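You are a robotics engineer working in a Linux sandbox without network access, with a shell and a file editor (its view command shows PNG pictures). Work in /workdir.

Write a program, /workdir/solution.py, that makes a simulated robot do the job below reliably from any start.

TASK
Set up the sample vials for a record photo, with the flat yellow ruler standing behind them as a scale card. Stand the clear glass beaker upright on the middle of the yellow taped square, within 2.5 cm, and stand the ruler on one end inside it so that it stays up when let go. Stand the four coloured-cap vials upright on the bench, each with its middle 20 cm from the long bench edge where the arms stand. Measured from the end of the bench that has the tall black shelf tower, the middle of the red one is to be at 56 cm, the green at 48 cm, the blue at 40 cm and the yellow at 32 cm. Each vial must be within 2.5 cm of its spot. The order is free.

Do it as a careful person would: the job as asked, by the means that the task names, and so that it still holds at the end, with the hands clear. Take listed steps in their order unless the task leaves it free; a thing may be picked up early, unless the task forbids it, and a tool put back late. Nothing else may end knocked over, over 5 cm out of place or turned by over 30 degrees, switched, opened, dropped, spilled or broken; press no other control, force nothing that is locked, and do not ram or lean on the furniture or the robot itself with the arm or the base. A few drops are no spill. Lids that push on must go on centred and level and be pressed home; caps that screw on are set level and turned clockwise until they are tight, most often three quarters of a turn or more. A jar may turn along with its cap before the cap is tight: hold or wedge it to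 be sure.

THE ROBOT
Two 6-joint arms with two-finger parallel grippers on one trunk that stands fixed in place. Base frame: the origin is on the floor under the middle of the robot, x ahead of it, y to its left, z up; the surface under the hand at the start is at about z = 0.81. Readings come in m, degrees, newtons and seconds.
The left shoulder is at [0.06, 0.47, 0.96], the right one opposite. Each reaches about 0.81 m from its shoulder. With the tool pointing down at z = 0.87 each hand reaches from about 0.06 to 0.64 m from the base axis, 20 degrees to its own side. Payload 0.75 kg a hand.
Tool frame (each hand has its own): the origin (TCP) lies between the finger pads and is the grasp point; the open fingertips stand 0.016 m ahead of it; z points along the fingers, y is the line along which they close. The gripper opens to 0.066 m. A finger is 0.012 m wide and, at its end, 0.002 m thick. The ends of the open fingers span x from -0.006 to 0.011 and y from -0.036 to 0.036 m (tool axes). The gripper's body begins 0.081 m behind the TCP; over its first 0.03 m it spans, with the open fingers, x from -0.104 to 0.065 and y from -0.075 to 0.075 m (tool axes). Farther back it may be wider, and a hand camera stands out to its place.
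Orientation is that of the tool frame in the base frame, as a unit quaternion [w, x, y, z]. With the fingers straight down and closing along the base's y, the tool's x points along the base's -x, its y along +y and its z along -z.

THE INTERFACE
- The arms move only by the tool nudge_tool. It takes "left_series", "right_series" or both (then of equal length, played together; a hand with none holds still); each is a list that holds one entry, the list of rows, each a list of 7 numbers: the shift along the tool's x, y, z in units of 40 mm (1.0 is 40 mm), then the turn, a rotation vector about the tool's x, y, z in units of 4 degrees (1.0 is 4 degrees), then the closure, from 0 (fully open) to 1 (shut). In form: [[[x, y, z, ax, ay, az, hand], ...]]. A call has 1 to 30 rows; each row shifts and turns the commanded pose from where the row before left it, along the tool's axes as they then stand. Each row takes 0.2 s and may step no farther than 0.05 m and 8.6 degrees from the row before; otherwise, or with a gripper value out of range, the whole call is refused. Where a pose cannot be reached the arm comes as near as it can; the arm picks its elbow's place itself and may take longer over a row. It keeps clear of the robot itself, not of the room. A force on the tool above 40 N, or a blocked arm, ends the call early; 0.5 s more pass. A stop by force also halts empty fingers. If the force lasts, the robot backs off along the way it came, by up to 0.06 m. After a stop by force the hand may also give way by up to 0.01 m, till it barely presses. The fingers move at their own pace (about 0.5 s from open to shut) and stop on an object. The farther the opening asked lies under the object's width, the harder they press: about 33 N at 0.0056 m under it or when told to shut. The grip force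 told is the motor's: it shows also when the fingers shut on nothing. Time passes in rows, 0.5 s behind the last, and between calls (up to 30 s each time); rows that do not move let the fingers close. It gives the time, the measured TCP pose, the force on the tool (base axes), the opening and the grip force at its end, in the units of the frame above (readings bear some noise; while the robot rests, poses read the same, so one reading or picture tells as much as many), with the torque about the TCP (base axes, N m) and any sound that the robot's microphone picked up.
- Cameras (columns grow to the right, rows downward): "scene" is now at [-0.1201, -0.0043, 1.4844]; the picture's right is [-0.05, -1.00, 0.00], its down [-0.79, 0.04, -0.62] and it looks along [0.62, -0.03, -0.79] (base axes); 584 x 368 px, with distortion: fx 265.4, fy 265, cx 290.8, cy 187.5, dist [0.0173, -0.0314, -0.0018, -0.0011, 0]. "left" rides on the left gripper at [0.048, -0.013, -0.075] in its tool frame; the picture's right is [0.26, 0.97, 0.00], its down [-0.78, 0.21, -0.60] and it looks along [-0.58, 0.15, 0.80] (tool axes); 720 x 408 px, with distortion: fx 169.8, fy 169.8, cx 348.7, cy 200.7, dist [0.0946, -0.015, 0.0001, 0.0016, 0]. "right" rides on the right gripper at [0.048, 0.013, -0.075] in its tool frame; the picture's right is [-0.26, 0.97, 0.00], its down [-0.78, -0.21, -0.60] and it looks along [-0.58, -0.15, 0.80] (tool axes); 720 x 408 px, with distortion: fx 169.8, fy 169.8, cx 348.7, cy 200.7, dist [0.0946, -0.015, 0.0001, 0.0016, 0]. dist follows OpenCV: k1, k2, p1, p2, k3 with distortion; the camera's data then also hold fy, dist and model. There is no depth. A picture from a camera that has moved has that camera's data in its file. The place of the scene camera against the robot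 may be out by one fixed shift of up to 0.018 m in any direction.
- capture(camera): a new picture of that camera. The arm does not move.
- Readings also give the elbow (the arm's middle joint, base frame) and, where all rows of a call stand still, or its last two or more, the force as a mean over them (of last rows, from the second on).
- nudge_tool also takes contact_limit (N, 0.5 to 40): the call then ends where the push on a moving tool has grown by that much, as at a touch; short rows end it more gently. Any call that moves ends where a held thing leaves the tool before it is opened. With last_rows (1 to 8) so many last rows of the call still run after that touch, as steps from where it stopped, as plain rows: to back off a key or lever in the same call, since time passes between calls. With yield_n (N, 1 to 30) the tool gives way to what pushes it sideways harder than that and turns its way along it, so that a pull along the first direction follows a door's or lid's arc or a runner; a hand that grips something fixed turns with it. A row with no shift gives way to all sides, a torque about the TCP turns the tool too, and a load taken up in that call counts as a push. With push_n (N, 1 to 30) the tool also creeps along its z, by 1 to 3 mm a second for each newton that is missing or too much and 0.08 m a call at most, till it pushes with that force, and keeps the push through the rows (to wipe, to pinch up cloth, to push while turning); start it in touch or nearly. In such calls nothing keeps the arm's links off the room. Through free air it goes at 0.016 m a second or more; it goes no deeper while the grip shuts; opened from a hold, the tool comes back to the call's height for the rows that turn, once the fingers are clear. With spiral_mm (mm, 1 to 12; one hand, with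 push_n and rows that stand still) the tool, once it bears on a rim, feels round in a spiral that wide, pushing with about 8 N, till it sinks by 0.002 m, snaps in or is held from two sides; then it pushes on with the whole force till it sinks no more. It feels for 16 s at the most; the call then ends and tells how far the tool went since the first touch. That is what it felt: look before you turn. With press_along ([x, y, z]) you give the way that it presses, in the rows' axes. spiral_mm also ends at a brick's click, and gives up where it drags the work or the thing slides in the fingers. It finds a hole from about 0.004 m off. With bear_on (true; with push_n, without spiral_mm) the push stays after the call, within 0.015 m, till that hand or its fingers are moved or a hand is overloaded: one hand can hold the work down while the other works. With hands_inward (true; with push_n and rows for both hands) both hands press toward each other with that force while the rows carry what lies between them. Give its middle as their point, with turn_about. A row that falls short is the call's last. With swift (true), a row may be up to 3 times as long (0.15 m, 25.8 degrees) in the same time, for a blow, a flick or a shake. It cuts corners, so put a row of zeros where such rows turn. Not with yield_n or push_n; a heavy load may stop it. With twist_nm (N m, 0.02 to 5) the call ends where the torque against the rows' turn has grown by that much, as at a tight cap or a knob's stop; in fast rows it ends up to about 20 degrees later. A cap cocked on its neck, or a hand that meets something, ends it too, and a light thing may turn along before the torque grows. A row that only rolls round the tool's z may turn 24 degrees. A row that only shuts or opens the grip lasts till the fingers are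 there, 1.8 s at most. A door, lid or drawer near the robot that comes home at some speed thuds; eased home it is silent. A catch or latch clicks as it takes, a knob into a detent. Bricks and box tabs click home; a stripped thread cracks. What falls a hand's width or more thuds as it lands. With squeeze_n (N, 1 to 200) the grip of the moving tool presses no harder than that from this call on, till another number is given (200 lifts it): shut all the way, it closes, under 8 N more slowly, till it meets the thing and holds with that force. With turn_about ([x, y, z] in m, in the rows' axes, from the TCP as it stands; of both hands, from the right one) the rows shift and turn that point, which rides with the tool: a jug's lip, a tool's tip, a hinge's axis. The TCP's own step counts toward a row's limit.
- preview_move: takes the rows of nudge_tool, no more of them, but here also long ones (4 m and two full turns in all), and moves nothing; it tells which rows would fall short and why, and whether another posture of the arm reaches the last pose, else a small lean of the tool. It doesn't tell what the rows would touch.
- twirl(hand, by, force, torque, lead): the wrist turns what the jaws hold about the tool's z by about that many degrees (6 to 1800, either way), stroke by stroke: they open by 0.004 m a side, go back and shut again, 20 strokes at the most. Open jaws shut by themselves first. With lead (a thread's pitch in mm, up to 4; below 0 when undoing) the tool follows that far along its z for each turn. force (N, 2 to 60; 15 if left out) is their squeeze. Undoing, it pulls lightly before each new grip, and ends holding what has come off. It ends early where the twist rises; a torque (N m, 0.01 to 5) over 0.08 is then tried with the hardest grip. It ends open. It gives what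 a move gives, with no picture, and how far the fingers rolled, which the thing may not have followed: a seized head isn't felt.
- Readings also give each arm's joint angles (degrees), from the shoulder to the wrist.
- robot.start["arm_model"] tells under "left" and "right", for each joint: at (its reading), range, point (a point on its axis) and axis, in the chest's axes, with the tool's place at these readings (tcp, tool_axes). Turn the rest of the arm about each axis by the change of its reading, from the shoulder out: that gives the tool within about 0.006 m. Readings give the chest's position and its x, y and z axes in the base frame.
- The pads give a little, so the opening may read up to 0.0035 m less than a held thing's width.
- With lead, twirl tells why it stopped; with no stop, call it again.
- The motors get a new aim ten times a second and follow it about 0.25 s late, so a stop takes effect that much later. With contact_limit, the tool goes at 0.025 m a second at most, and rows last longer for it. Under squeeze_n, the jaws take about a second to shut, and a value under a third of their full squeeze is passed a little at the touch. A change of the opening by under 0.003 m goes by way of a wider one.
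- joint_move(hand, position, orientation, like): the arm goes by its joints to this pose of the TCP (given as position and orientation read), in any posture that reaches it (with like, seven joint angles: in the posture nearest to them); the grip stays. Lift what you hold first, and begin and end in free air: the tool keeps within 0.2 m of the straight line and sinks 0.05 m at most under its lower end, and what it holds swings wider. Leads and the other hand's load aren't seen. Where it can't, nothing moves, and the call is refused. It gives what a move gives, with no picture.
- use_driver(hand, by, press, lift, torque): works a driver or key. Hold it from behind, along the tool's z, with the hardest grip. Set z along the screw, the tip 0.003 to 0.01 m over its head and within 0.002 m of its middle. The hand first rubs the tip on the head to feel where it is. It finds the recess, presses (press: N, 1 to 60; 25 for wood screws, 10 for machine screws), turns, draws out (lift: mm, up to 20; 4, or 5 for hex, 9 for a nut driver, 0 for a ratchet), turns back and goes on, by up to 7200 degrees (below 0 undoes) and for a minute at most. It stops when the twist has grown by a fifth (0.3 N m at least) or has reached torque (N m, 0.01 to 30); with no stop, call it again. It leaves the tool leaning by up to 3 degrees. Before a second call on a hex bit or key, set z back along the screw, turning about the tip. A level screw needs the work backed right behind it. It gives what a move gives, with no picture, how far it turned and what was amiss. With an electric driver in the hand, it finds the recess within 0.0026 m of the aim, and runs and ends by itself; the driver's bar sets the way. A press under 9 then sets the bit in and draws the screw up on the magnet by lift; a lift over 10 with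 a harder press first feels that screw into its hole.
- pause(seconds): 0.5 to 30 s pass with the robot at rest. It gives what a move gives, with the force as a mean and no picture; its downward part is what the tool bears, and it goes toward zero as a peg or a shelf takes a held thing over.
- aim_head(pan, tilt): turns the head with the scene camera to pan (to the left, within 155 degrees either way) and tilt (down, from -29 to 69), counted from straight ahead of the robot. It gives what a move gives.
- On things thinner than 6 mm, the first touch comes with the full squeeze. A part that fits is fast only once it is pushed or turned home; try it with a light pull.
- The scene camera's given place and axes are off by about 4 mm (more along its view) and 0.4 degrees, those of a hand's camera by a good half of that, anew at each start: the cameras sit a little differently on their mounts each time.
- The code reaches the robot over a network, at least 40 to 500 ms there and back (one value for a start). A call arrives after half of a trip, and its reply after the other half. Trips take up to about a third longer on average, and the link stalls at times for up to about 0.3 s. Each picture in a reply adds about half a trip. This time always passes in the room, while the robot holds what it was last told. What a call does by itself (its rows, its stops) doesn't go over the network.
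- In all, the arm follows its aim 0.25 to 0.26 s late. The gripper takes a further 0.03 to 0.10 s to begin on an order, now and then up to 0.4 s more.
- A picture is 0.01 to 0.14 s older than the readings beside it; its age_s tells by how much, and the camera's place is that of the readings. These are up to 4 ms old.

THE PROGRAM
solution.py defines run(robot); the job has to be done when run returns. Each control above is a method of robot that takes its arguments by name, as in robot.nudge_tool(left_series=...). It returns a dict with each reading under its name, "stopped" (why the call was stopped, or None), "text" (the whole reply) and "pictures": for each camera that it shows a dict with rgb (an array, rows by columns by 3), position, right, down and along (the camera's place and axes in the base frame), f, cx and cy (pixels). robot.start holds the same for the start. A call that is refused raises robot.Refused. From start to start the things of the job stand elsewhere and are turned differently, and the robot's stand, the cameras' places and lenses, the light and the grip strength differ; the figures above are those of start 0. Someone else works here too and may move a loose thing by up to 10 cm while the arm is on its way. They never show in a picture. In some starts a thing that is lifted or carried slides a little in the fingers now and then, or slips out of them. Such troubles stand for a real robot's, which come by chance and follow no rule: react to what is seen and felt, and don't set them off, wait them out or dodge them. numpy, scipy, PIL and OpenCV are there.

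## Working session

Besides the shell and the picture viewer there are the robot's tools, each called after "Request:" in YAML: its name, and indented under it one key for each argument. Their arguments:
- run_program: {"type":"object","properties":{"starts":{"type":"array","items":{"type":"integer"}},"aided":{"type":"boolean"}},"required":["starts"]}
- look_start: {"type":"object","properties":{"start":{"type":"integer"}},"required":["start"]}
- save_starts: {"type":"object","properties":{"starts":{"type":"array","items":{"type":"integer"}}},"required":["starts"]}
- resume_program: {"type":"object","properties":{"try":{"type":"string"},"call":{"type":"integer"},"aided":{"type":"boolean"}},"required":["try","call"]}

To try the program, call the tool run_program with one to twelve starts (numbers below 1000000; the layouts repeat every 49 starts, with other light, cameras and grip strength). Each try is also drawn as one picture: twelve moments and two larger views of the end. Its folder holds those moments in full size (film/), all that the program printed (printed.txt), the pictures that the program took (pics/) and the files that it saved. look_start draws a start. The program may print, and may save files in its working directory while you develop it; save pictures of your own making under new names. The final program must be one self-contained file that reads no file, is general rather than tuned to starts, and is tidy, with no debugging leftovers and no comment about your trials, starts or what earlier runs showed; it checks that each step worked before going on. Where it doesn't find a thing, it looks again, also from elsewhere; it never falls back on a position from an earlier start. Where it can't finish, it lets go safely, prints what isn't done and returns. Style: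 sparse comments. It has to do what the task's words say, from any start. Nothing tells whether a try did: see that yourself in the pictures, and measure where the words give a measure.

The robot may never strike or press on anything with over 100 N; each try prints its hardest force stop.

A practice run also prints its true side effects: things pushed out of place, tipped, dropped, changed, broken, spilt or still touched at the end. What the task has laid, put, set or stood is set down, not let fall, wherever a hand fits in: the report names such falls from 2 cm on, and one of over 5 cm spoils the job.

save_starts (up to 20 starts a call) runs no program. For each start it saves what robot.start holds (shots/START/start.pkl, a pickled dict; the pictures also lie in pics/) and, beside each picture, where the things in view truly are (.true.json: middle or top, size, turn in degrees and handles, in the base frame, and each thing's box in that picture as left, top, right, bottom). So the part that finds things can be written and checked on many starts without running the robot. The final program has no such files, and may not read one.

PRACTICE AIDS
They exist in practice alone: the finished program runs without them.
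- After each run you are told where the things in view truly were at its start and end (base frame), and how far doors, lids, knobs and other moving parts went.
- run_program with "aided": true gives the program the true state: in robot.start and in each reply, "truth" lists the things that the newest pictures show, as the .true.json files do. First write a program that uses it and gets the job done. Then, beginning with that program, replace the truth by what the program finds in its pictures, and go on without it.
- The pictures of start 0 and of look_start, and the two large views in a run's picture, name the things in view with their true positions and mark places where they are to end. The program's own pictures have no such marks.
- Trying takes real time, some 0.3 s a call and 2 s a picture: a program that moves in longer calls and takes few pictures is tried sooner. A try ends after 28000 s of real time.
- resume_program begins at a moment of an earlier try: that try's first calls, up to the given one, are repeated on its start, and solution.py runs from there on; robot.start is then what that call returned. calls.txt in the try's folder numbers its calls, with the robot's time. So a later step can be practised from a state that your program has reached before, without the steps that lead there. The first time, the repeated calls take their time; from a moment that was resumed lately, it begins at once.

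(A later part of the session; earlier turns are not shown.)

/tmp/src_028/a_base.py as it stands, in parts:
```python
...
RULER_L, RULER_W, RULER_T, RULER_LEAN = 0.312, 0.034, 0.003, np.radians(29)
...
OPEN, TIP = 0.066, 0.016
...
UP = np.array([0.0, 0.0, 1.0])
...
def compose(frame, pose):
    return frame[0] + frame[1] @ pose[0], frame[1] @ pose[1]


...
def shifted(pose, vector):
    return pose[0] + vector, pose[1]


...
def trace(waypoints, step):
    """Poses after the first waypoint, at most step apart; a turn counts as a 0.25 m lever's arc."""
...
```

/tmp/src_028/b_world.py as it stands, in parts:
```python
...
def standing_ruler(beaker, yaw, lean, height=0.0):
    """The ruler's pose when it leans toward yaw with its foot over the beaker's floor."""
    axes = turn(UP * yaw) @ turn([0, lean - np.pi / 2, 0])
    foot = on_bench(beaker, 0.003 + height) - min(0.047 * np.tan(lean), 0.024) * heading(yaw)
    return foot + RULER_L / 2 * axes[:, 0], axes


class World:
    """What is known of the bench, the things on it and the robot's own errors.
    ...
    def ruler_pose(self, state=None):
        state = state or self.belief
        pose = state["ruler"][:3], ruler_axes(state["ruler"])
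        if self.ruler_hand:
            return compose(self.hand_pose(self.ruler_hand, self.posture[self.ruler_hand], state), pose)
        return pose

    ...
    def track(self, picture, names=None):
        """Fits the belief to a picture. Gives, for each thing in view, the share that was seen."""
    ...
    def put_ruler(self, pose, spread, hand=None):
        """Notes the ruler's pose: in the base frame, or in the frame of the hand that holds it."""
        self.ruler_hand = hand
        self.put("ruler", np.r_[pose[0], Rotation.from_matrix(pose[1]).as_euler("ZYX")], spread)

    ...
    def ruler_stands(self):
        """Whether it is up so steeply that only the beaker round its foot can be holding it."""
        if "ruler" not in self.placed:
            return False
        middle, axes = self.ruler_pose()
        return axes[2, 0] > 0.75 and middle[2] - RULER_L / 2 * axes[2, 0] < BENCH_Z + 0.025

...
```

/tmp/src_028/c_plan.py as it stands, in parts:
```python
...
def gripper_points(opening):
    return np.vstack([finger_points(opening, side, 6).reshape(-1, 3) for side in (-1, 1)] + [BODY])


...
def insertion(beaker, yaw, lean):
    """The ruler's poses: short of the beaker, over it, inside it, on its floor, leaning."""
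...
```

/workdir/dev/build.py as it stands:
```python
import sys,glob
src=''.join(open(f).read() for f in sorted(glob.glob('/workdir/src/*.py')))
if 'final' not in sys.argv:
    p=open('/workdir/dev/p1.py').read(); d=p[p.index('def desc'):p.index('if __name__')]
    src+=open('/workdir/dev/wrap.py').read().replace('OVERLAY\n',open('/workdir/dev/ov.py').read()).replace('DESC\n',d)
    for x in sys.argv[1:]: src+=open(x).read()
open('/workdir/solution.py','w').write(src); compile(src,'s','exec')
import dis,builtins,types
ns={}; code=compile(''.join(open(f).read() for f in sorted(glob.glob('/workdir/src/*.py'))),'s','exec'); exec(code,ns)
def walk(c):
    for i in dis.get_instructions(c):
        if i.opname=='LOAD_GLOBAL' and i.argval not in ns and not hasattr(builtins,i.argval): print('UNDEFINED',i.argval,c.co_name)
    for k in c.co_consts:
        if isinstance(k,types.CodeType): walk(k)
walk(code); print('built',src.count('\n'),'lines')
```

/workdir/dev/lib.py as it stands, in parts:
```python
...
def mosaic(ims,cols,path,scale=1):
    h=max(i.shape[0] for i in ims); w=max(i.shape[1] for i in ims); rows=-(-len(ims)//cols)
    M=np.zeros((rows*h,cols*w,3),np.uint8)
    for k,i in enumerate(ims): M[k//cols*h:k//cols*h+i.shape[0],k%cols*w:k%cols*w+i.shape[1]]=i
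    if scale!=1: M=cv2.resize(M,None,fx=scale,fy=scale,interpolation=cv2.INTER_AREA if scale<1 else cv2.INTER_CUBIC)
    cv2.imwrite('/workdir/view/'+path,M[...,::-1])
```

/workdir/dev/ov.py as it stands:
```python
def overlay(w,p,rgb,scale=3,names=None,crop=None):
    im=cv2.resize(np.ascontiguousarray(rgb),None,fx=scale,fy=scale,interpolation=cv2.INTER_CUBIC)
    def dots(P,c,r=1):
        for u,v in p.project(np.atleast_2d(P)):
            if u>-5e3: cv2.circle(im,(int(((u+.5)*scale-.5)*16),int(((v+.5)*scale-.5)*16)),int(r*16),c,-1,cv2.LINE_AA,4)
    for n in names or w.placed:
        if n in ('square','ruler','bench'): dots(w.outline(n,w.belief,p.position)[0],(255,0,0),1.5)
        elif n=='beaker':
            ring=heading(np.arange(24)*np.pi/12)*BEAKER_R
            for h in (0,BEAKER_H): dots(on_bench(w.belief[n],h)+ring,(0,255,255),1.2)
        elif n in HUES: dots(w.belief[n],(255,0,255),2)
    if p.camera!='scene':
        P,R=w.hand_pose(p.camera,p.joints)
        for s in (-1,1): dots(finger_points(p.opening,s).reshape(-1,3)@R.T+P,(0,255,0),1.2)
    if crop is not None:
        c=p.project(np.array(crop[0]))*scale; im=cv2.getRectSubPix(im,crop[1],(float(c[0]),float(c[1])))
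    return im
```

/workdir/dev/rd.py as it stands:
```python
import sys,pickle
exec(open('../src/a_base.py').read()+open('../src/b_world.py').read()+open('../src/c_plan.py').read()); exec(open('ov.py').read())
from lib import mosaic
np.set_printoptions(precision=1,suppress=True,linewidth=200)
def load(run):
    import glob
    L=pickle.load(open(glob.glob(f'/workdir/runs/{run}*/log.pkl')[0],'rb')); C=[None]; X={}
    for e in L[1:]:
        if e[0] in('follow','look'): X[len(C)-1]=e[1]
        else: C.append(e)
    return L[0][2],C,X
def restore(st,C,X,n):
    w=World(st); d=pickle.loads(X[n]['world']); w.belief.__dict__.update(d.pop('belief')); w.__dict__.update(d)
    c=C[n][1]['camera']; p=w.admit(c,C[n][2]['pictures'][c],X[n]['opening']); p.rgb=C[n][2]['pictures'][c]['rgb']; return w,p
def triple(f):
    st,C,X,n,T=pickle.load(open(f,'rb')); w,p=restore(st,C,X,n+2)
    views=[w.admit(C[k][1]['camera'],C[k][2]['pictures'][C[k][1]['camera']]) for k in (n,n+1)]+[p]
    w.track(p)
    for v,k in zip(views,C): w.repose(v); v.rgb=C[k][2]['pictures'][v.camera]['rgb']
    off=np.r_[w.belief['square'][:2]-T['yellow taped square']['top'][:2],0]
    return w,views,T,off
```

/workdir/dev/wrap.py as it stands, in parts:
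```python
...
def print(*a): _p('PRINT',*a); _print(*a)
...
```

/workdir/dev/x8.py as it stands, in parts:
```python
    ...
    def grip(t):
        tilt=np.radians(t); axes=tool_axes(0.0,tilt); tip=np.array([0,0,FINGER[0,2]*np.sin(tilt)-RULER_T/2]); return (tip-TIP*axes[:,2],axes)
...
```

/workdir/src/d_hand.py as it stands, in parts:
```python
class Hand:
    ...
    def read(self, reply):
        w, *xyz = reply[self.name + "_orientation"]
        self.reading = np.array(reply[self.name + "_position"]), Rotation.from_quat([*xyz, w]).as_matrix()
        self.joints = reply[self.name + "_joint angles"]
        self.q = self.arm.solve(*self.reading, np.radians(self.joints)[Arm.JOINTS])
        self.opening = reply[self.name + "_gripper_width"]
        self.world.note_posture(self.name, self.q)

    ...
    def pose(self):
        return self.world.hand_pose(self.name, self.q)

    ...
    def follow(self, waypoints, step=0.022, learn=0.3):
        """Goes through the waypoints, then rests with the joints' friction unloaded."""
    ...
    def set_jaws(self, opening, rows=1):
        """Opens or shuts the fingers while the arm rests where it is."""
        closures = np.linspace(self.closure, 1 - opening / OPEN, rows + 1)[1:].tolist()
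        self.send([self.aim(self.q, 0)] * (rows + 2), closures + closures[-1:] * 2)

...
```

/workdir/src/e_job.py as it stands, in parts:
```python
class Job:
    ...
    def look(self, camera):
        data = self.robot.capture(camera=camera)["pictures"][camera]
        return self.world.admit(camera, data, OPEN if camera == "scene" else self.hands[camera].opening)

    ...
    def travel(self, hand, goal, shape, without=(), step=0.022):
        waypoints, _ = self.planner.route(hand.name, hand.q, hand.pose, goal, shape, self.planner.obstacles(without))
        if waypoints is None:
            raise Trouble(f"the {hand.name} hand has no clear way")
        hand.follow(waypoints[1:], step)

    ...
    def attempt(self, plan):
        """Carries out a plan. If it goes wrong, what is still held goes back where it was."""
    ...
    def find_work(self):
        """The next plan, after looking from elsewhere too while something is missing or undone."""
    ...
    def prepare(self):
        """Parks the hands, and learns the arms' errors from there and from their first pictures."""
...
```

```bash
cd /workdir/dev; python3 - <<E
from rd import *
ims=[]
for s in (103,104,105,106,107,108,110,111):
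    st,C,X=load(f'029_start{s}')
    ns=[n for n in range(1,len(C)) if C[n][0]=='capture' and C[n][1]['camera']=='scene']
    n=ns[-4] if s!=104 else ns[-1]
    im=C[n][2]['pictures']['scene']['rgb'][40:300,140:440]
    im=cv2.resize(im,None,fx=1.6,fy=1.6,interpolation=cv2.INTER_CUBIC); cv2.putText(im,str(s),(5,20),0,.7,(0,255,255),2); ims.append(im)
mosaic(ims,4,'drops.png')
E
```

```text
(no output)
```

View /workdir/view/drops.png

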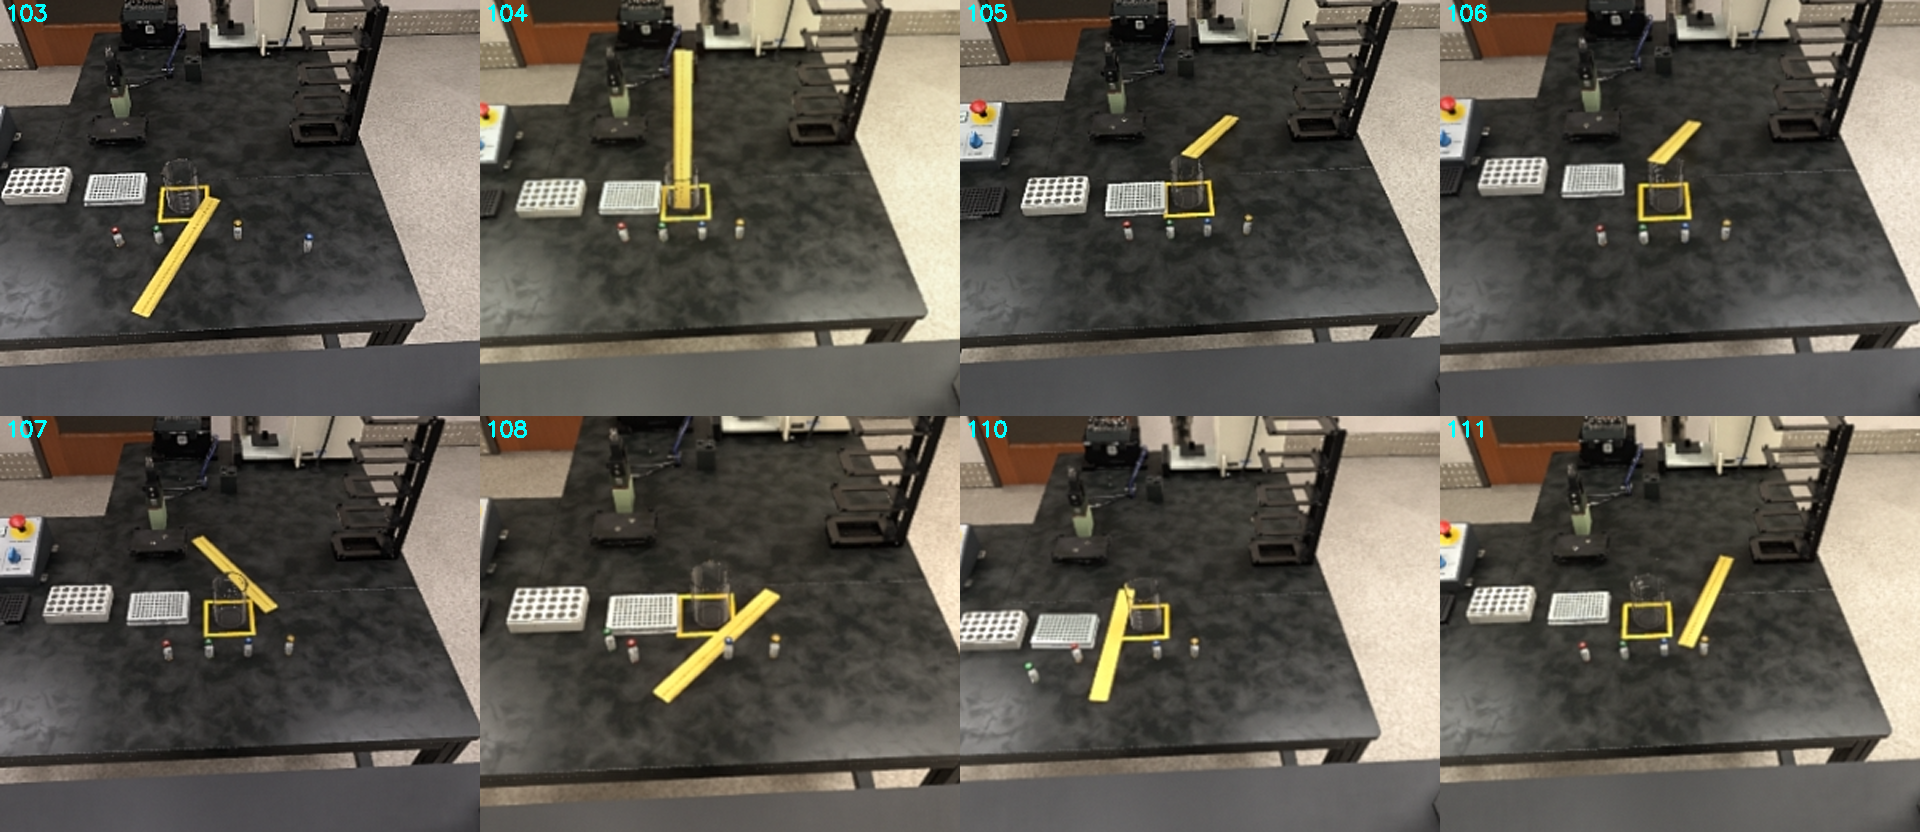

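```bash
cd /workdir/dev; cat > g12.py <<'E'
import glob,re,sys,collections
import numpy as np
out=collections.defaultdict(list)
for d in sorted(glob.glob('/workdir/runs/0[1-9][0-9]*')):
    r=d.split('/')[-1]
    if int(r[:3])<int(sys.argv[1]): continue
    try: txt=open(d+'/trace.txt').read()
    except: continue
    for seg in txt.split('PLAN ')[1:]:
        head=seg.split('\n')[0]
        if head[:2] not in('bl','ye','gr','re','be'): continue
        L=seg.split('SURVEY')[0].split('\n')
        k=[i for i,l in enumerate(L) if 'jaws 0.0 ->' in l]
        if not k: continue
        num=lambda s:np.array([float(x) for x in s.split()])
        z0=num(re.search(r'\[([^\]]*)\]',L[k[0]])[1])[2]
        for i in range(k[0],len(L)):
            m=re.search(r'T .*?(vial|eaker)\[([^\]]*)\]t(\w+)',L[i])
            if m and ' to [' in L[i-1]:
                z=num(re.search(r'to \[([^\]]*)\]',L[i-1])[1])[2]+num(re.search(r'err \[([^\]]*)\]',L[i-1])[1])[2]
                out[r].append('%s%+.0f/%s'%(m[1][0],(num(m[2])[2]-(833 if m[1]=='vial' else 857))-(z-z0),m[3].replace('None','0'))); break
        if 'STOP' in seg.split('SURVEY')[0]: out[r].append('STOP')
for r,v in out.items(): print(r.replace('_start',':'),*v)
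E
python3 g12.py 14
```

```text
014:10 e+1/0 v+0/1 v+1/0 v+0/0 v+0/0
014:14 e-2/6 e-0/0 v+0/0 v+0/1 v+1/1 v-0/0
014:15 e-7/2 v+1/1 v+0/1 v+0/0 v+0/0
014:17 e+0/1 v+0/0 v+0/1 v+0/1 v+0/0
014:18 e+0/4 v+0/0 v+1/1 v+0/0 v+0/0
014:19 e-2/9 e+2/1 v+1/0 v+1/0 v+0/1 v+0/0
014:9 e+1/1 v-0/0 v+0/1 v+1/0 v-0/0
016:12 e+2/1 e+4/5 v+1/0 v+1/0 v+0/0 v+0/0
016:13 e+1/0 v+1/0 v+1/1 v+1/1 v-0/1
016:14 e+0/2 v+1/0 v+0/0 v+1/1 v+1/0
016:49 e-3/8 e+1/1 v+0/0 v+0/1 v+1/0 v+0/0
016:50 e+1/1 v-0/0 v+0/0 v-0/1 v+0/1
016:52 e+1/0 v+1/0 v+0/2 v+0/0 v+0/0
016:54 e+2/2 e-0/0 v+1/0 v+1/0 v+1/0 v+0/0
016:8 e-1/4 e+1/1 v+0/1 v-1/0 v-0/0 v-0/0
017:51 e-4/13 e+0/1 v+2/0 v+0/1 v+0/0 v+0/0
017:53 e+0/0 e+1/3 v+1/1 v+0/0 v-15/90 v-16/90 v-0/0 v-0/0
017:55 e+0/2 v+1/0 v+1/0 v+0/0 v+0/0 v+0/1
017:56 e+1/1 e+1/1 v+1/1 v+0/1 v-1/0 v-0/0
017:58 e+1/0 e+1/2 v+0/0 v+0/0 v+0/0 v-0/1
017:60 e+1/1 e-1/2 v-0/0 v-0/0 STOP v-0/0 v+1/1 v-1/0
017:63 e+0/1 e+1/1 v+0/0 v-0/0 v+0/1 v-0/0
017:65 e-2/4 e+2/8 v+0/0 v+0/1 v-16/90 v-16/89 v-0/0 v+0/1
021:51 e+0/2 v-16/91 v-8/2 v+0/0 v-1/0 v+0/0
021:57 e+1/1 v+0/1 v+0/1 v+1/0 v-0/1
021:58 e-1/3 e+1/1 v+0/0 v+0/0 v+2/0 v-0/0
021:59 e-0/3 v+0/1 v+0/0 v-16/90 v-12/0
021:61 e+2/0 e+4/4 v+1/0 v+2/1 v+0/0 v-15/90 v-16/1
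021:63 e+4/0 v+1/1 v-16/90 v-14/1 v+1/1 v-1/0
021:65 e-2/6 e-1/7 e-1/7 e-0/2 v+1/0 v+0/1 v-16/89 v-4/2 v-0/1
021:67 e+1/0 v+0/1 v-0/0 v+0/0 v-0/0
022:100 e-1/9 v+1/0 v-0/0 v+1/0 v+0/0
022:101 v+4/1 v+1/2 v+1/0 v-0/0
022:102 e-1/1 v-1/0 v-1/0 v+0/0 v-0/0
022:59 e+2/1 v+1/0 v+0/0 v+1/0 v+0/1
022:63 e+3/1 v+2/0 v+0/1 v+1/0 v+1/0
022:65 e-0/4 v+2/0 v+0/1 v-1/1 v+0/0
022:98 e+0/11 v+1/1 v+0/1 v-0/0 v-0/0
022:99 e+0/2 v+1/1 v+1/0 v+1/0 v+0/1
024:109 e+1/2 e-3/3 e+1/1
024:115 STOP STOP STOP STOP STOP e-0/1
024:52 e-2/8 e+0/1 e+1/2
024:98 e+2/3 e-1/7
029:103 e+1/1 e-0/2 v-37/90 v-41/90 v-8/0
029:104 e+1/7 v+0/0 v-0/0 v-0/1 v-1/1
029:105 e-0/1 v+1/0 v+0/0 v+1/1 v+0/0
029:106 e+2/1 v+1/1 v+1/1 v+2/1 v+0/0
029:107 e+1/1 v+0/0 v-0/0 v+0/0 v-0/1
029:108 e+1/1 v+2/1 v-0/0 v+0/0
029:110 e-14/7 e+2/3 v+2/0 v+1/0 v+0/0
029:111 e-3/7 v+1/0 v+1/1 v-1/0 v-0/0
```

```bash
cd /workdir/runs; for d in 026* 027* 028*; do echo == $d; cat $d/printed.txt | cut -c1-200; done; cat ../dev/x9.py; grep -B4 -A22 STOP 017_start60/trace.txt | grep -v '^left\|^right\|^chest' | cut -c1-200 | head -20; grep -h 'PRINT' 022_start98/trace.txt 024_start98/trace.txt
```

```text
== 026_start52
old ok z -2.2 +0.7 Fz -0 roll -0.2 w 33.0 depth 16.8 roll 0.3
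press ok z -2.2 +0.1 Fz 13 roll -0.1 w 33.1 depth 14.5 roll 0.3
old LOST z 0.3 +1.2 Fz -1 roll -0.6 w 0.1 depth 13.2 roll -0.0
CRASH ine 1307, in send
    raise Trouble(f"the {self.name} arm was stopped: {reply['stopped']}")
<run_path>.Trouble: the right arm was stopped: stopped in row 4 (right hand): the force on the tool passed its limit at 40 N (the readings are from after the stop); the commanded pose is now the measu

== 026_start58
old ok z 2.9 +0.5 Fz -1 roll -0.4 w 33.0 depth 18.4 roll 0.5
press ok z 3.0 +0.1 Fz 13 roll -0.0 w 32.6 depth 18.4 roll -0.3
old ok z 2.9 +0.6 Fz 0 roll -0.3 w 33.0 depth 18.3 roll 0.2
press ok z 2.9 +0.1 Fz 15 roll -0.0 w 33.0 depth 18.5 roll 0.1
old ok z 3.0 +0.8 Fz 0 roll -0.3 w 32.5 depth 18.7 roll 0.1
press ok z 3.3 -0.3 Fz 16 roll -0.1 w 32.9 depth 18.4 roll 0.0
old ok z 2.9 +0.5 Fz 0 roll -0.1 w 33.0 depth 18.4 roll 0.3
press LOST z 3.0 -0.0 Fz 12 roll 0.0 w 32.7 depth 18.4 roll -0.1
old ok z 3.5 +0.9 Fz 0 roll -0.2 w 33.0 depth 19.1 roll 0.4
press ok z 3.1 +0.1 Fz 10 roll -0.1 w 32.7 depth 18.4 roll -0.0
== 026_start98
old LOST z 0.9 +1.2 Fz -0 roll -0.2 w 32.7 
press ok z 0.9 -0.2 Fz 11 roll 0.1 w 32.6 depth 16.4 roll -0.2
old LOST z 0.4 +0.5 Fz 0 roll -0.1 w 32.9 depth 16.5 roll 0.2
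press ok z 1.5 -0.8 Fz 8 roll -0.5 w 32.8 depth 16.5 roll 0.3
old ok z 0.6 +0.4 Fz -1 roll -0.1 w 32.8 depth 16.0 roll 0.3
press ok z 0.8 -0.1 Fz 14 roll -0.3 w 32.7 depth 16.2 roll 0.2
old ok z 0.3 +1.3 Fz 1 roll 0.0 w 32.6 depth 16.3 roll 0.1
press ok z 0.7 -0.0 Fz 13 roll -0.6 w 32.8 depth 16.3 roll 0.3
old ok z 0.8 +0.4 Fz -0 roll -0.3 w 32.7 depth 16.4 roll 0.4
press ok z 0.9 +0.2 Fz 15 roll -0.5 w 32.8 depth 16.3 roll 0.2
== 027_start102
(0, 200) 32.8 32.9 32.9 33.0 32.8 32.5
(12, 200) 32.8 32.7 32.5 32.6 32.9 32.8
(0, 10) 33.2 33.2 33.6 33.7 33.4 33.5
(12, 10) 33.3 33.6 33.4 33.5 33.5 33.3
== 027_start58
(0, 200) 32.9 33.0 32.8LOST 32.6 32.9 32.8
(12, 200) 32.8 33.0 32.8 32.9 33.0 32.7
(0, 10) 33.7LOST 33.5 33.4 33.4 0.0 0.0
(12, 10) 33.5 33.4 33.4 33.1 33.5 33.4
== 027_start63
(0, 200) 32.8 33.1 0.2 32.7 32.7 32.8>32.5
(12, 200) 32.8 32.9 32.6 32.7 32.5 0.0
(0, 10) 33.3 33.3 33.3 33.1 0.0 33.3
(12, 10) 33.4 33.0 33.1 33.7 33.1 33.4
== 027_start98
(0, 200) 32.9 32.7 32.6 32.7 32.9LOST 33.0
(12, 200) 33.0 32.6 32.7LOST 32.6LOST 32.6 33.0
(0, 10) 33.3LOST 0.2 33.4LOST 0.1 33.4LOST 33.4
(12, 10) 0.0 33.5 33.3LOST 33.4LOST 33.5 33.2
== 028_start98
blue +0/1 +0/0 -28/90 -30/90 -30/90 -30/90 -29/90 -31/90 -27/90 -31/90 -31/90 -30/90 -29/90 -28/90
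beaker -1/3 -1/2 -2/5 -1/6 -2/6 -1/4 -1/3 LOST

def _run(robot):
    job=Job(robot); w=job.world; job.prepare(); job.survey(); pl=job.planner
    for name,true,n in (('blue','sample vial',14),('beaker','lab beaker',8)):
        plan=pl.plan(name,job.goal(name)); hand=job.hands[plan.hand]; out=[]
        job.take(hand,plan); base=hand.pose
        def see():
            job.look(hand.name); T=[t for t in _S['truth'] if t['name']==true]
            t=min(T,key=lambda t:np.linalg.norm(np.array(t['centre'])-hand.pose[0])); return (t['centre'][2]-hand.pose[0][2])*1e3,t['tilt']
        for k in range(n):
            z0,_=see()
            try:
                hand.follow([shifted(base,.05*UP),shifted(base,.02*UP),shifted(base,.05*UP),shifted(base,.03*UP)],.008)
                z1,t=see(); out.append('%+.0f/%d'%(z1-z0,t)); hand.touch_down(base); hand.set_jaws(JAWS[name],5); hand.settle(base); hand.set_jaws(0,6)
            except Trouble as e: out.append('LOST'); break
        print(name,*out); hand.set_jaws(JAWS[name],5); hand.follow([shifted(hand.pose,HOVER*UP)],.008); job.park(hand); job.survey()
  #157 r to [ 434. -282.  863.] err [4.4 2.2 9.6] rot 1.7 F [-2. -2.  8.] w 11.7 (0.008, 0.7)
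  #158 r to [ 434. -282.  863.] err [3.8 1.5 9. ] rot 1.4 F [-5. -2.  9.] w 11.7 (0.008, 0.7)
  #159 r to [ 434. -282.  863.] err [3.6 1.6 8.7] rot 1.3 F [-5. -3. 12.] w 11.7 (0.008, 0.7)
  #160 r to [ 434. -282.  863.] err [3.8 1.6 8.6] rot 1.5 F [-2. -1. 13.] w 11.7 (0.008, 0.7)
   STOP time_s: 325.2
PRINT yellow: the right arm was stopped: stopped in row 8 (right hand): the force on the tool passed its limit at 40 N (the readings are from after the stop); the commanded pose is now the measured on
  #163 r to [ 486. -383.  860.] err [0.1 1.9 3.9] rot 0.4 F [-6.  1.  3.] w 11.7 ()
  #164 r to [ 485. -383.  841.] err [ 8.   3.5 22. ] rot 3.2 F [-11.  -1.  19.] w 11.7 (0.005, 0.0)
  #165 r jaws 0.04 -> 39.8 0.0 [ 493.4 -379.3  863. ]
  #166 r to [ 493. -379.  918.] err [1.9 0.2 6.9] rot 1.0 F [5. 2. 5.] w 39.8 (0.008,)
  #167 r to [ 300. -410. 1070.] err [-2.1 -1.2 -5.3] rot 0.7 F [-5.  4. -7.] w 39.8 (0.03,)
  #169 r jaws 0.066 -> 65.4 0.1 [ 297.7 -411.6 1062. ]
      T ruler[ 593 -158  952]t118
  #170 see scene sq0.9 ru1.0 be0.9 re1.0 ye1.0 gr1.0 bl1.0
      T ruler[ 593 -158  952]t118
  #171 see right sq0.9 ru1.0 be1.0 re1.0 ye1.0 bl1.0
      T ruler[ 593 -158  952]t118
PRINT everything is in place
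PRINT ruler: the right arm was stopped: stopped in row 4 (right hand): the held thing left the tool; the commanded pose is now the measured one
PRINT not in place: ruler
```

```bash
cd /workdir/dev; cat > x11.py <<'E'

# experiment: how the ruler behaves in a deep and in a shallow grip while it stands steeply in the beaker
def _run(robot):
    job=Job(robot); w=job.world; Job.ORDER=('beaker','ruler'); job.prepare()
    while True:
        plan=job.find_work()
        if plan is None: break
        last=plan; job.attempt(plan)
    if not w.ruler_stands(): return
    hand=job.hands[last.hand]; out=collections.defaultdict(list)
    def at(frame,deep): return compose(frame,(last.grip[0]-[0,0,deep],last.grip[1]))
    def rest():
        m,R=w.ruler_pose()
        return m,R
    want=standing_ruler(w.belief['beaker'],last.slant[0],RULER_LEAN)
    job.travel(hand,at(want,-.06),gripper_points(OPEN),step=.03); hand.set_jaws(.060)
    def see():
        job.look(hand.name); t=[t for t in _S['truth'] if t['name']=='ruler'][0]
        return hand.pose[1].T@(np.array(t['centre'])-hand.pose[0])*1e3
    for k in range(24):
        deep=.020
        w.put_ruler(want,World.RULER_LET_GO); w.track(job.look('scene')); w.track(job.look(hand.name))
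        now=rest()
        try:
            hand.follow([at(now,-.03),at(now,deep)],.012); hand.set_jaws(0,6); a=see(); res='%.1f'%(hand.opening*1e3)
            st=insertion(w.belief['beaker'],last.slant[0],.46); low=at(shifted(st[3],.004*UP),deep)
            hand.follow([low,shifted(low,.05*UP),shifted(low,.02*UP),shifted(low,.05*UP),shifted(low,.03*UP)],.008)
            res+=str((see()-a).round().astype(int)).replace(' ',',').replace(',,',',')
            hand.follow([low,at(want,deep)],.008)
        except Trouble as e: res+='LOST' if 'left the' in str(e) else 'X'
        out[deep].append(res); hand.set_jaws(.060,4); hand.follow([at(want,-.05)],.012)
    for k,v in out.items(): print(k,*v)
E
python3 build.py x11.py
```

```text
built 1734 lines
```

Request:
run_program:
  starts: [98,103]
  aided: true

```text
start 98: the program ran to its end; ended at 751 s after 347 calls; force stops 0; side effects: none; picture: runs/030_start98/film.png
truly, at the start (base frame, m): sample vial middle [0.427, 0.199, 0.833], turned -168.0 degrees; black bench top [0.588, 0.115, 0.81], turned -90.0 degrees; sample vial middle [0.516, 0.15, 0.833], turned -90.0 degrees; lab beaker middle [0.651, -0.142, 0.857], turned 162.0 degrees; yellow taped square top [0.542, -0.06, 0.81], turned -90.0 degrees; ruler middle [0.388, -0.049, 0.811], turned 92.0 degrees; sample vial middle [0.455, -0.294, 0.833], turned 142.0 degrees; sample vial middle [0.501, -0.275, 0.833], turned -62.0 degrees; microplate lid middle [0.608, 0.09, 0.823], turned -90.0 degrees; microplate middle [0.608, 0.09, 0.817], turned -90.0 degrees
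truly, at the end (base frame, m): sample vial middle [0.427, 0.199, 0.833], turned -168.0 degrees; black bench top [0.588, 0.115, 0.81], turned -90.0 degrees; sample vial middle [0.516, 0.15, 0.833], turned -90.0 degrees; lab beaker middle [0.543, -0.066, 0.857], turned 156.0 degrees; yellow taped square top [0.542, -0.06, 0.81], turned -90.0 degrees; ruler middle [0.593, -0.054, 0.951], turned 14.0 degrees; sample vial middle [0.455, -0.294, 0.833], turned 142.0 degrees; sample vial middle [0.501, -0.275, 0.833], turned -62.0 degrees; microplate lid middle [0.608, 0.09, 0.823], turned -90.0 degrees; microplate middle [0.608, 0.09, 0.817], turned -90.0 degrees; vial rack middle [0.621, 0.26, 0.824], turned -90.0 degrees; front clamp jaw middle [0.88, 0.113, 0.925], slid to -0.0011 (shut -0.001, open 0.003); microplate middle [0.615, 0.435, 0.817], turned -89.0 degrees; glass vial middle [0.901, 0.113, 0.962], turned -60.0 degrees; vial clamp module middle [0.908, 0.113, 0.875], turned -90.0 degrees; rear clamp jaw middle [0.923, 0.113, 0.925], slid to -0.0011 (shut -0.001, open 0.003)
truly, parts that move: front clamp jaw slides from -1 (shut) to 3 (open) mm: -1.1 at the start, -1.1 to -1.1 on the way, -1.1 at the end; rear clamp jaw slides from -1 (shut) to 3 (open) mm: -1.1 at the start, -1.1 to -1.1 on the way, -1.1 at the end
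ruler: it is not where it was
0.02 29.2[0,0,0] 29.4[0,0,0] 29.7[,1,0,-4] 29.4[,0,0,-1] 29.6[1,0,0] 29.6[1,0,0] 29.2[,0,0,-1] 29.7[-1,0,0] 29.3[,0,1,-1] 29.6[,0,0,-1] 29.5[0,0,0] 29.6[,1,0,-1] 29.4[,1,0,-1] 29.5[0,0,0] 29.2[,0,0,-1] 29.1[,0,-1,-1] 29.1[,2,1,-1] 29.5[,1,-1,0] 29.5[0,1,1] 29.1[0,1,0] 29.1[,0,-1,0] 29.4[1,0,0] 28.9[0,0,0] 29.4[0,0,0]

start 103: the program ran to its end; ended at 927 s after 397 calls; force stops 0; side effects: none; picture: runs/030_start103/film.png
truly, at the start (base frame, m): sample vial middle [0.399, 0.301, 0.833], turned -89.0 degrees; black bench top [0.588, 0.265, 0.81], turned -90.0 degrees; sample vial middle [0.483, 0.277, 0.833], turned -168.0 degrees; lab beaker middle [0.579, -0.147, 0.857], turned -131.0 degrees; yellow taped square top [0.542, 0.09, 0.81], turned -90.0 degrees; ruler middle [0.33, 0.094, 0.811], turned 85.0 degrees; sample vial middle [0.396, -0.155, 0.833], turned -166.0 degrees; sample vial middle [0.458, -0.157, 0.833], turned -140.0 degrees; microplate lid middle [0.588, 0.24, 0.823], turned -90.0 degrees; microplate middle [0.588, 0.24, 0.817], turned -90.0 degrees
truly, at the end (base frame, m): sample vial middle [0.399, 0.301, 0.833], turned -89.0 degrees; sample vial middle [0.483, 0.277, 0.833], turned -168.0 degrees; lab beaker middle [0.536, 0.089, 0.857], turned -100.0 degrees; ruler middle [0.587, 0.08, 0.951], turned 172.0 degrees; sample vial middle [0.396, -0.155, 0.833], turned -166.0 degrees; sample vial middle [0.458, -0.157, 0.833], turned -140.0 degrees; microplate middle [0.588, 0.24, 0.817], turned -90.0 degrees; vial rack middle [0.601, 0.41, 0.824], turned -90.0 degrees; front clamp jaw middle [0.88, 0.263, 0.925], slid to -0.0011 (shut -0.001, open 0.003); glass vial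 middle [0.901, 0.263, 0.962], turned -60.0 degrees; vial clamp module middle [0.908, 0.263, 0.875], turned -90.0 degrees; rear clamp jaw middle [0.923, 0.263, 0.925], slid to -0.0011 (shut -0.001, open 0.003)
truly, parts that move: front clamp jaw slides from -1 (shut) to 3 (open) mm: -1.1 at the start, -1.1 to -1.1 on the way, -1.1 at the end; rear clamp jaw slides from -1 (shut) to 3 (open) mm: -1.1 at the start, -1.1 to -1.1 on the way, -1.1 at the end
beaker: the left arm was stopped: stopped in row 11 (left hand): the held thing left the tool; the commanded pose is now the measured one
ruler: the left arm was stopped: stopped in row 26 (left hand): the held thing left the tool; the commanded pose is now the measured one
0.02 29.0[-2,0,-1] 29.2[-2,1,-1] 29.0[-2,1,-1] 29.7[-2,1,-3] 29.5[-2,0,-1] 29.4[-1,0,-1] 28.7[-2,0,-3] 29.4[-2,0,-1] 28.8[-1,1,-3] 29.1[-2,0,0] 29.2[-2,0,0] 29.0[-2,0,0] 29.4[-2,-1,0] 28.7[-2,-1,-1] 29.6[-1,0,-1] 29.1[-2,0,-1] 29.1[-2,0,-1] 28.7[-3,0,0] 29.5[-2,0,-1] 29.0[-2,1,0] 29.1[-3,0,0] 29.4[-3,1,-1] 29.4[-1,1,-1] 29.1[-3,0,0]
```

```bash
cd /workdir/dev; sed -i 's/deep=.020/deep=(.0005,.0005,.006)[k%3]/; s/range(24)/range(36)/' x11.py; sed -i "s/res='%.1f'%(hand.opening\*1e3)/res='%.1f@%.0f'%(hand.opening*1e3,a[2])/" x11.py; python3 build.py x11.py; sed -n '/PLAN be/,/PRINT beaker/p' ../runs/030_start103/trace.txt | cut -c1-170 | grep -v '^left\|^right' | tail -14;  sed -n '/PLAN ru/,/PRINT ruler/p' ../runs/030_start103/trace.txt | cut -c1-170 | grep -v '^left\|^right' | head -30 | tail -12; grep -m3 -A8 'PRINT ruler' ../runs/030_start103/trace.txt | grep SURVEY
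```

```text
built 1734 lines
  #386 l to [537.  84. 980.] err [ 1.  -0.3  0.9] rot 0.3 F [ 5. -6. -1.] w 59.5 (0.012,)
      T ruler[587  80 951]t61
  #387 see scene sq1.0 ru0.8 be1.0 re1.0 ye1.0 gr0.0 bl1.0
      T ruler[587  80 951]t61
  #388 see left ru0.9
  #389 l to [598.  76. 947.] err [ 0.2  0.  -0.9] rot 0.2 F [ 2. -3. -2.] w 59.5 (0.012,)
  #390 l jaws 0 -> 29.1 30.5 [598.4  75.9 946.5]
      T ruler[587  80 951]t61
  #393 l to [578.  78. 994.] err [ 1.3  0.2 -0.4] rot 0.5 F [-0.  0. -2.] w 29.3 (0.008,)
      T ruler[568  83 998]t74
  #395 l to [598.  76. 946.] err [-0.5  0.5  1.2] rot 0.4 F [-5.  6. -2.] w 29.3 (0.008,)
  #396 l jaws 0.06 -> 59.7 0.0 [597.3  76.7 947.3]
  #397 l to [537.  84. 980.] err [-0.6 -1.6 -2.5] rot 0.4 F [ 1. -1. -3.] w 59.7 (0.012,)
PRINT 0.02 29.0[-2,0,-1] 29.2[-2,1,-1] 29.0[-2,1,-1] 29.7[-2,1,-3] 29.5[-2,0,-1] 29.4[-1,0,-1] 28.7[-2,0,-3] 29.4[-2,0,-1] 28.8[-1,1,-3] 29.1[-2,0,0] 29.2[-2,0,0] 29.0[-2
   STOP time_s: 233.7
PRINT ruler: the left arm was stopped: stopped in row 26 (left hand): the held thing left the tool; the commanded pose is now the measured one
PLAN ru:l c2.6 t4 y-55 r500 ins-8/26
  #101 l to [424. 126. 911.] err [ 0.6  2.1 -0.5] rot 0.6 F [-12.  13.  -4.] w 65.7 (0.03,)
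      T 
  #102 see left sq0.8 ru0.8 be0.6 ye1.0 bl1.0
  #103 l jaws 0.056 -> 55.6 0.0 [423.4 125.4 911.1]
  #104 l to [424. 122. 881.] err [-0.1 -0.8 -1.5] rot 0.5 F [-6.  5. -3.] w 55.6 (0.015,)
      T 
  #105 see left sq0.8 ru1.0 be0.2 ye1.0 bl1.0
  #106 l to [423. 121. 871.] err [ 0.  -0.2 -2.1] rot 0.4 F [-12.  12.  -4.] w 55.6 (0.008, 0.7)
  #107 l to [423. 121. 838.] err [ 0.3 -0.3 -0. ] rot 0.2 F [-10.  10.  -2.] w 55.6 (0.008,)
```

Request:
run_program:
  starts: [98,103]
  aided: true

```text
start 98: the program ran to its end; ended at 1045 s after 496 calls; force stops 0; side effects: none; picture: runs/031_start98/film.png
truly, at the start (base frame, m): sample vial middle [0.427, 0.199, 0.833], turned -168.0 degrees; black bench top [0.588, 0.115, 0.81], turned -90.0 degrees; sample vial middle [0.516, 0.15, 0.833], turned -90.0 degrees; lab beaker middle [0.651, -0.142, 0.857], turned 162.0 degrees; yellow taped square top [0.542, -0.06, 0.81], turned -90.0 degrees; ruler middle [0.388, -0.049, 0.811], turned 92.0 degrees; sample vial middle [0.455, -0.294, 0.833], turned 142.0 degrees; sample vial middle [0.501, -0.275, 0.833], turned -62.0 degrees; microplate lid middle [0.608, 0.09, 0.823], turned -90.0 degrees; microplate middle [0.608, 0.09, 0.817], turned -90.0 degrees
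truly, at the end (base frame, m): sample vial middle [0.427, 0.199, 0.833], turned -168.0 degrees; black bench top [0.588, 0.115, 0.81], turned -90.0 degrees; sample vial middle [0.516, 0.15, 0.833], turned -90.0 degrees; lab beaker middle [0.536, -0.073, 0.857], turned 129.0 degrees; yellow taped square top [0.542, -0.06, 0.81], turned -90.0 degrees; ruler middle [0.586, -0.067, 0.951], turned 6.0 degrees; sample vial middle [0.455, -0.294, 0.833], turned 142.0 degrees; sample vial middle [0.501, -0.275, 0.833], turned -62.0 degrees; microplate lid middle [0.608, 0.09, 0.823], turned -90.0 degrees; microplate middle [0.608, 0.09, 0.817], turned -90.0 degrees; vial rack middle [0.621, 0.26, 0.824], turned -90.0 degrees; front clamp jaw middle [0.88, 0.113, 0.925], slid to -0.0011 (shut -0.001, open 0.003); microplate middle [0.615, 0.435, 0.817], turned -89.0 degrees; glass vial middle [0.901, 0.113, 0.962], turned -60.0 degrees; vial clamp module middle [0.908, 0.113, 0.875], turned -90.0 degrees; twenty gram test weight middle [0.616, 0.576, 0.827], turned -90.0 degrees
truly, parts that move: front clamp jaw slides from -1 (shut) to 3 (open) mm: -1.1 at the start, -1.1 to -1.1 on the way, -1.1 at the end; rear clamp jaw slides from -1 (shut) to 3 (open) mm: -1.1 at the start, -1.1 to -1.1 on the way, -1.1 at the end; clamp valve turns from 0 (shut) to 90 (open) degrees: 0 at the start, 0 to 0 on the way, 0 at the end
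ruler: it is not where it was
0.0005 32.9@15[-1,-1,0] 32.7@15[0,0,0] 32.9@14[,0,-1,1] 33.1@15[0,0,0] 32.9@14[,0,0,-1] 33.0@15[0,0,0] 33.1@15[3,0,0] 32.9@14[0,0,0] 32.8@13[0,1,0] 32.7@14[1,1,0] 32.7@14[0,0,0] 32.9@14[0,0,0] 33.1@15[0,0,0] 32.8@14LOST 0.0@19[,36,-13,31] 32.7@16LOST 32.8@12[-1,0,1] 32.7@13[0,0,0] 32.7@14[3,0,1] 32.9@14[0,0,1] 32.8@15[0,0,0] 32.7@16[0,0,0] 32.8@14[1,0,0] 33.0@14[0,0,0]
0.006 33.0@10[-1,0,0] 32.7@8[0,0,1] 32.9@10[0,0,0] 32.8@10[,0,0,-1] 32.9@10[0,0,0] 32.8@10[4,0,1] 0.0@20[,31,-12,28] 33.1@6[3,1,1] 33.1@10[0,0,0] 32.6@9[0,1,0] 32.8@10[0,0,0] 32.9@9[0,0,0]

start 103: the program ran to its end; ended at 1267 s after 554 calls; force stops 0; side effects: none; picture: runs/031_start103/film.png
truly, at the start (base frame, m): sample vial middle [0.399, 0.301, 0.833], turned -89.0 degrees; black bench top [0.588, 0.265, 0.81], turned -90.0 degrees; sample vial middle [0.483, 0.277, 0.833], turned -168.0 degrees; lab beaker middle [0.579, -0.147, 0.857], turned -131.0 degrees; yellow taped square top [0.542, 0.09, 0.81], turned -90.0 degrees; ruler middle [0.33, 0.094, 0.811], turned 85.0 degrees; sample vial middle [0.396, -0.155, 0.833], turned -166.0 degrees; sample vial middle [0.458, -0.157, 0.833], turned -140.0 degrees; microplate lid middle [0.588, 0.24, 0.823], turned -90.0 degrees; microplate middle [0.588, 0.24, 0.817], turned -90.0 degrees
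truly, at the end (base frame, m): sample vial middle [0.399, 0.301, 0.833], turned -89.0 degrees; sample vial middle [0.483, 0.277, 0.833], turned -168.0 degrees; lab beaker middle [0.537, 0.094, 0.857], turned -90.0 degrees; yellow taped square top [0.542, 0.09, 0.81], turned -90.0 degrees; ruler middle [0.588, 0.092, 0.951], turned -179.0 degrees; sample vial middle [0.396, -0.155, 0.833], turned -166.0 degrees; sample vial middle [0.458, -0.157, 0.833], turned -140.0 degrees; vial rack middle [0.601, 0.41, 0.824], turned -90.0 degrees; front clamp jaw middle [0.88, 0.263, 0.925], slid to -0.0011 (shut -0.001, open 0.003); glass vial middle [0.901, 0.263, 0.962], turned -60.0 degrees; vial clamp module middle [0.908, 0.263, 0.875], turned -90.0 degrees; rear clamp jaw middle [0.923, 0.263, 0.925], slid to -0.0011 (shut -0.001, open 0.003)
truly, parts that move: front clamp jaw slides from -1 (shut) to 3 (open) mm: -1.1 at the start, -1.1 to -1.1 on the way, -1.1 at the end; rear clamp jaw slides from -1 (shut) to 3 (open) mm: -1.1 at the start, -1.1 to -1.1 on the way, -1.1 at the end
ruler: the left arm was stopped: stopped in row 11 (left hand): the held thing left the tool; the commanded pose is now the measured one
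ruler: the left arm was stopped: stopped in row 6 (left hand): the held thing left the tool; the commanded pose is now the measured one
0.0005 32.8@7[-2,0,0] 33.0@7[-2,1,0] 32.8@7[-2,1,0] 33.3@7[-1,1,-1] 32.7@7[-1,0,0] 33.0@7[-2,0,0] 32.9@7[-2,0,0] 32.7@8[-3,0,0] 33.1@6[-2,0,-1] 32.9@9[-2,0,0] 33.1@9[-1,1,0] 32.9@8[-1,0,0] 32.7@6[-1,1,0] 33.0@7[-2,1,0] 33.0@7[-2,0,0] 32.9@8[-2,0,0] 32.8@7[1,1,2] 33.0@8[-2,0,0] 32.8@5[-2,0,-1] 32.9@8[-2,1,0] 32.9@8[-2,0,-1] 32.8@7[-1,1,0] 32.9@7[-2,0,-1] 32.9@6[-2,1,-1]
0.006 32.9@2[-2,0,0] 33.1@2[-1,0,-1] 33.1@3[-2,0,0] 32.9@3[-2,0,-1] 32.8@1[-1,1,0] 32.8@3[-2,1,0] 33.1@1[-2,1,-1] 32.8@2[-2,0,0] 33.0@3[0,0,1] 32.8@1[-2,1,0] 32.9@3[-2,1,0] 33.0@1[-2,-1,0]
```

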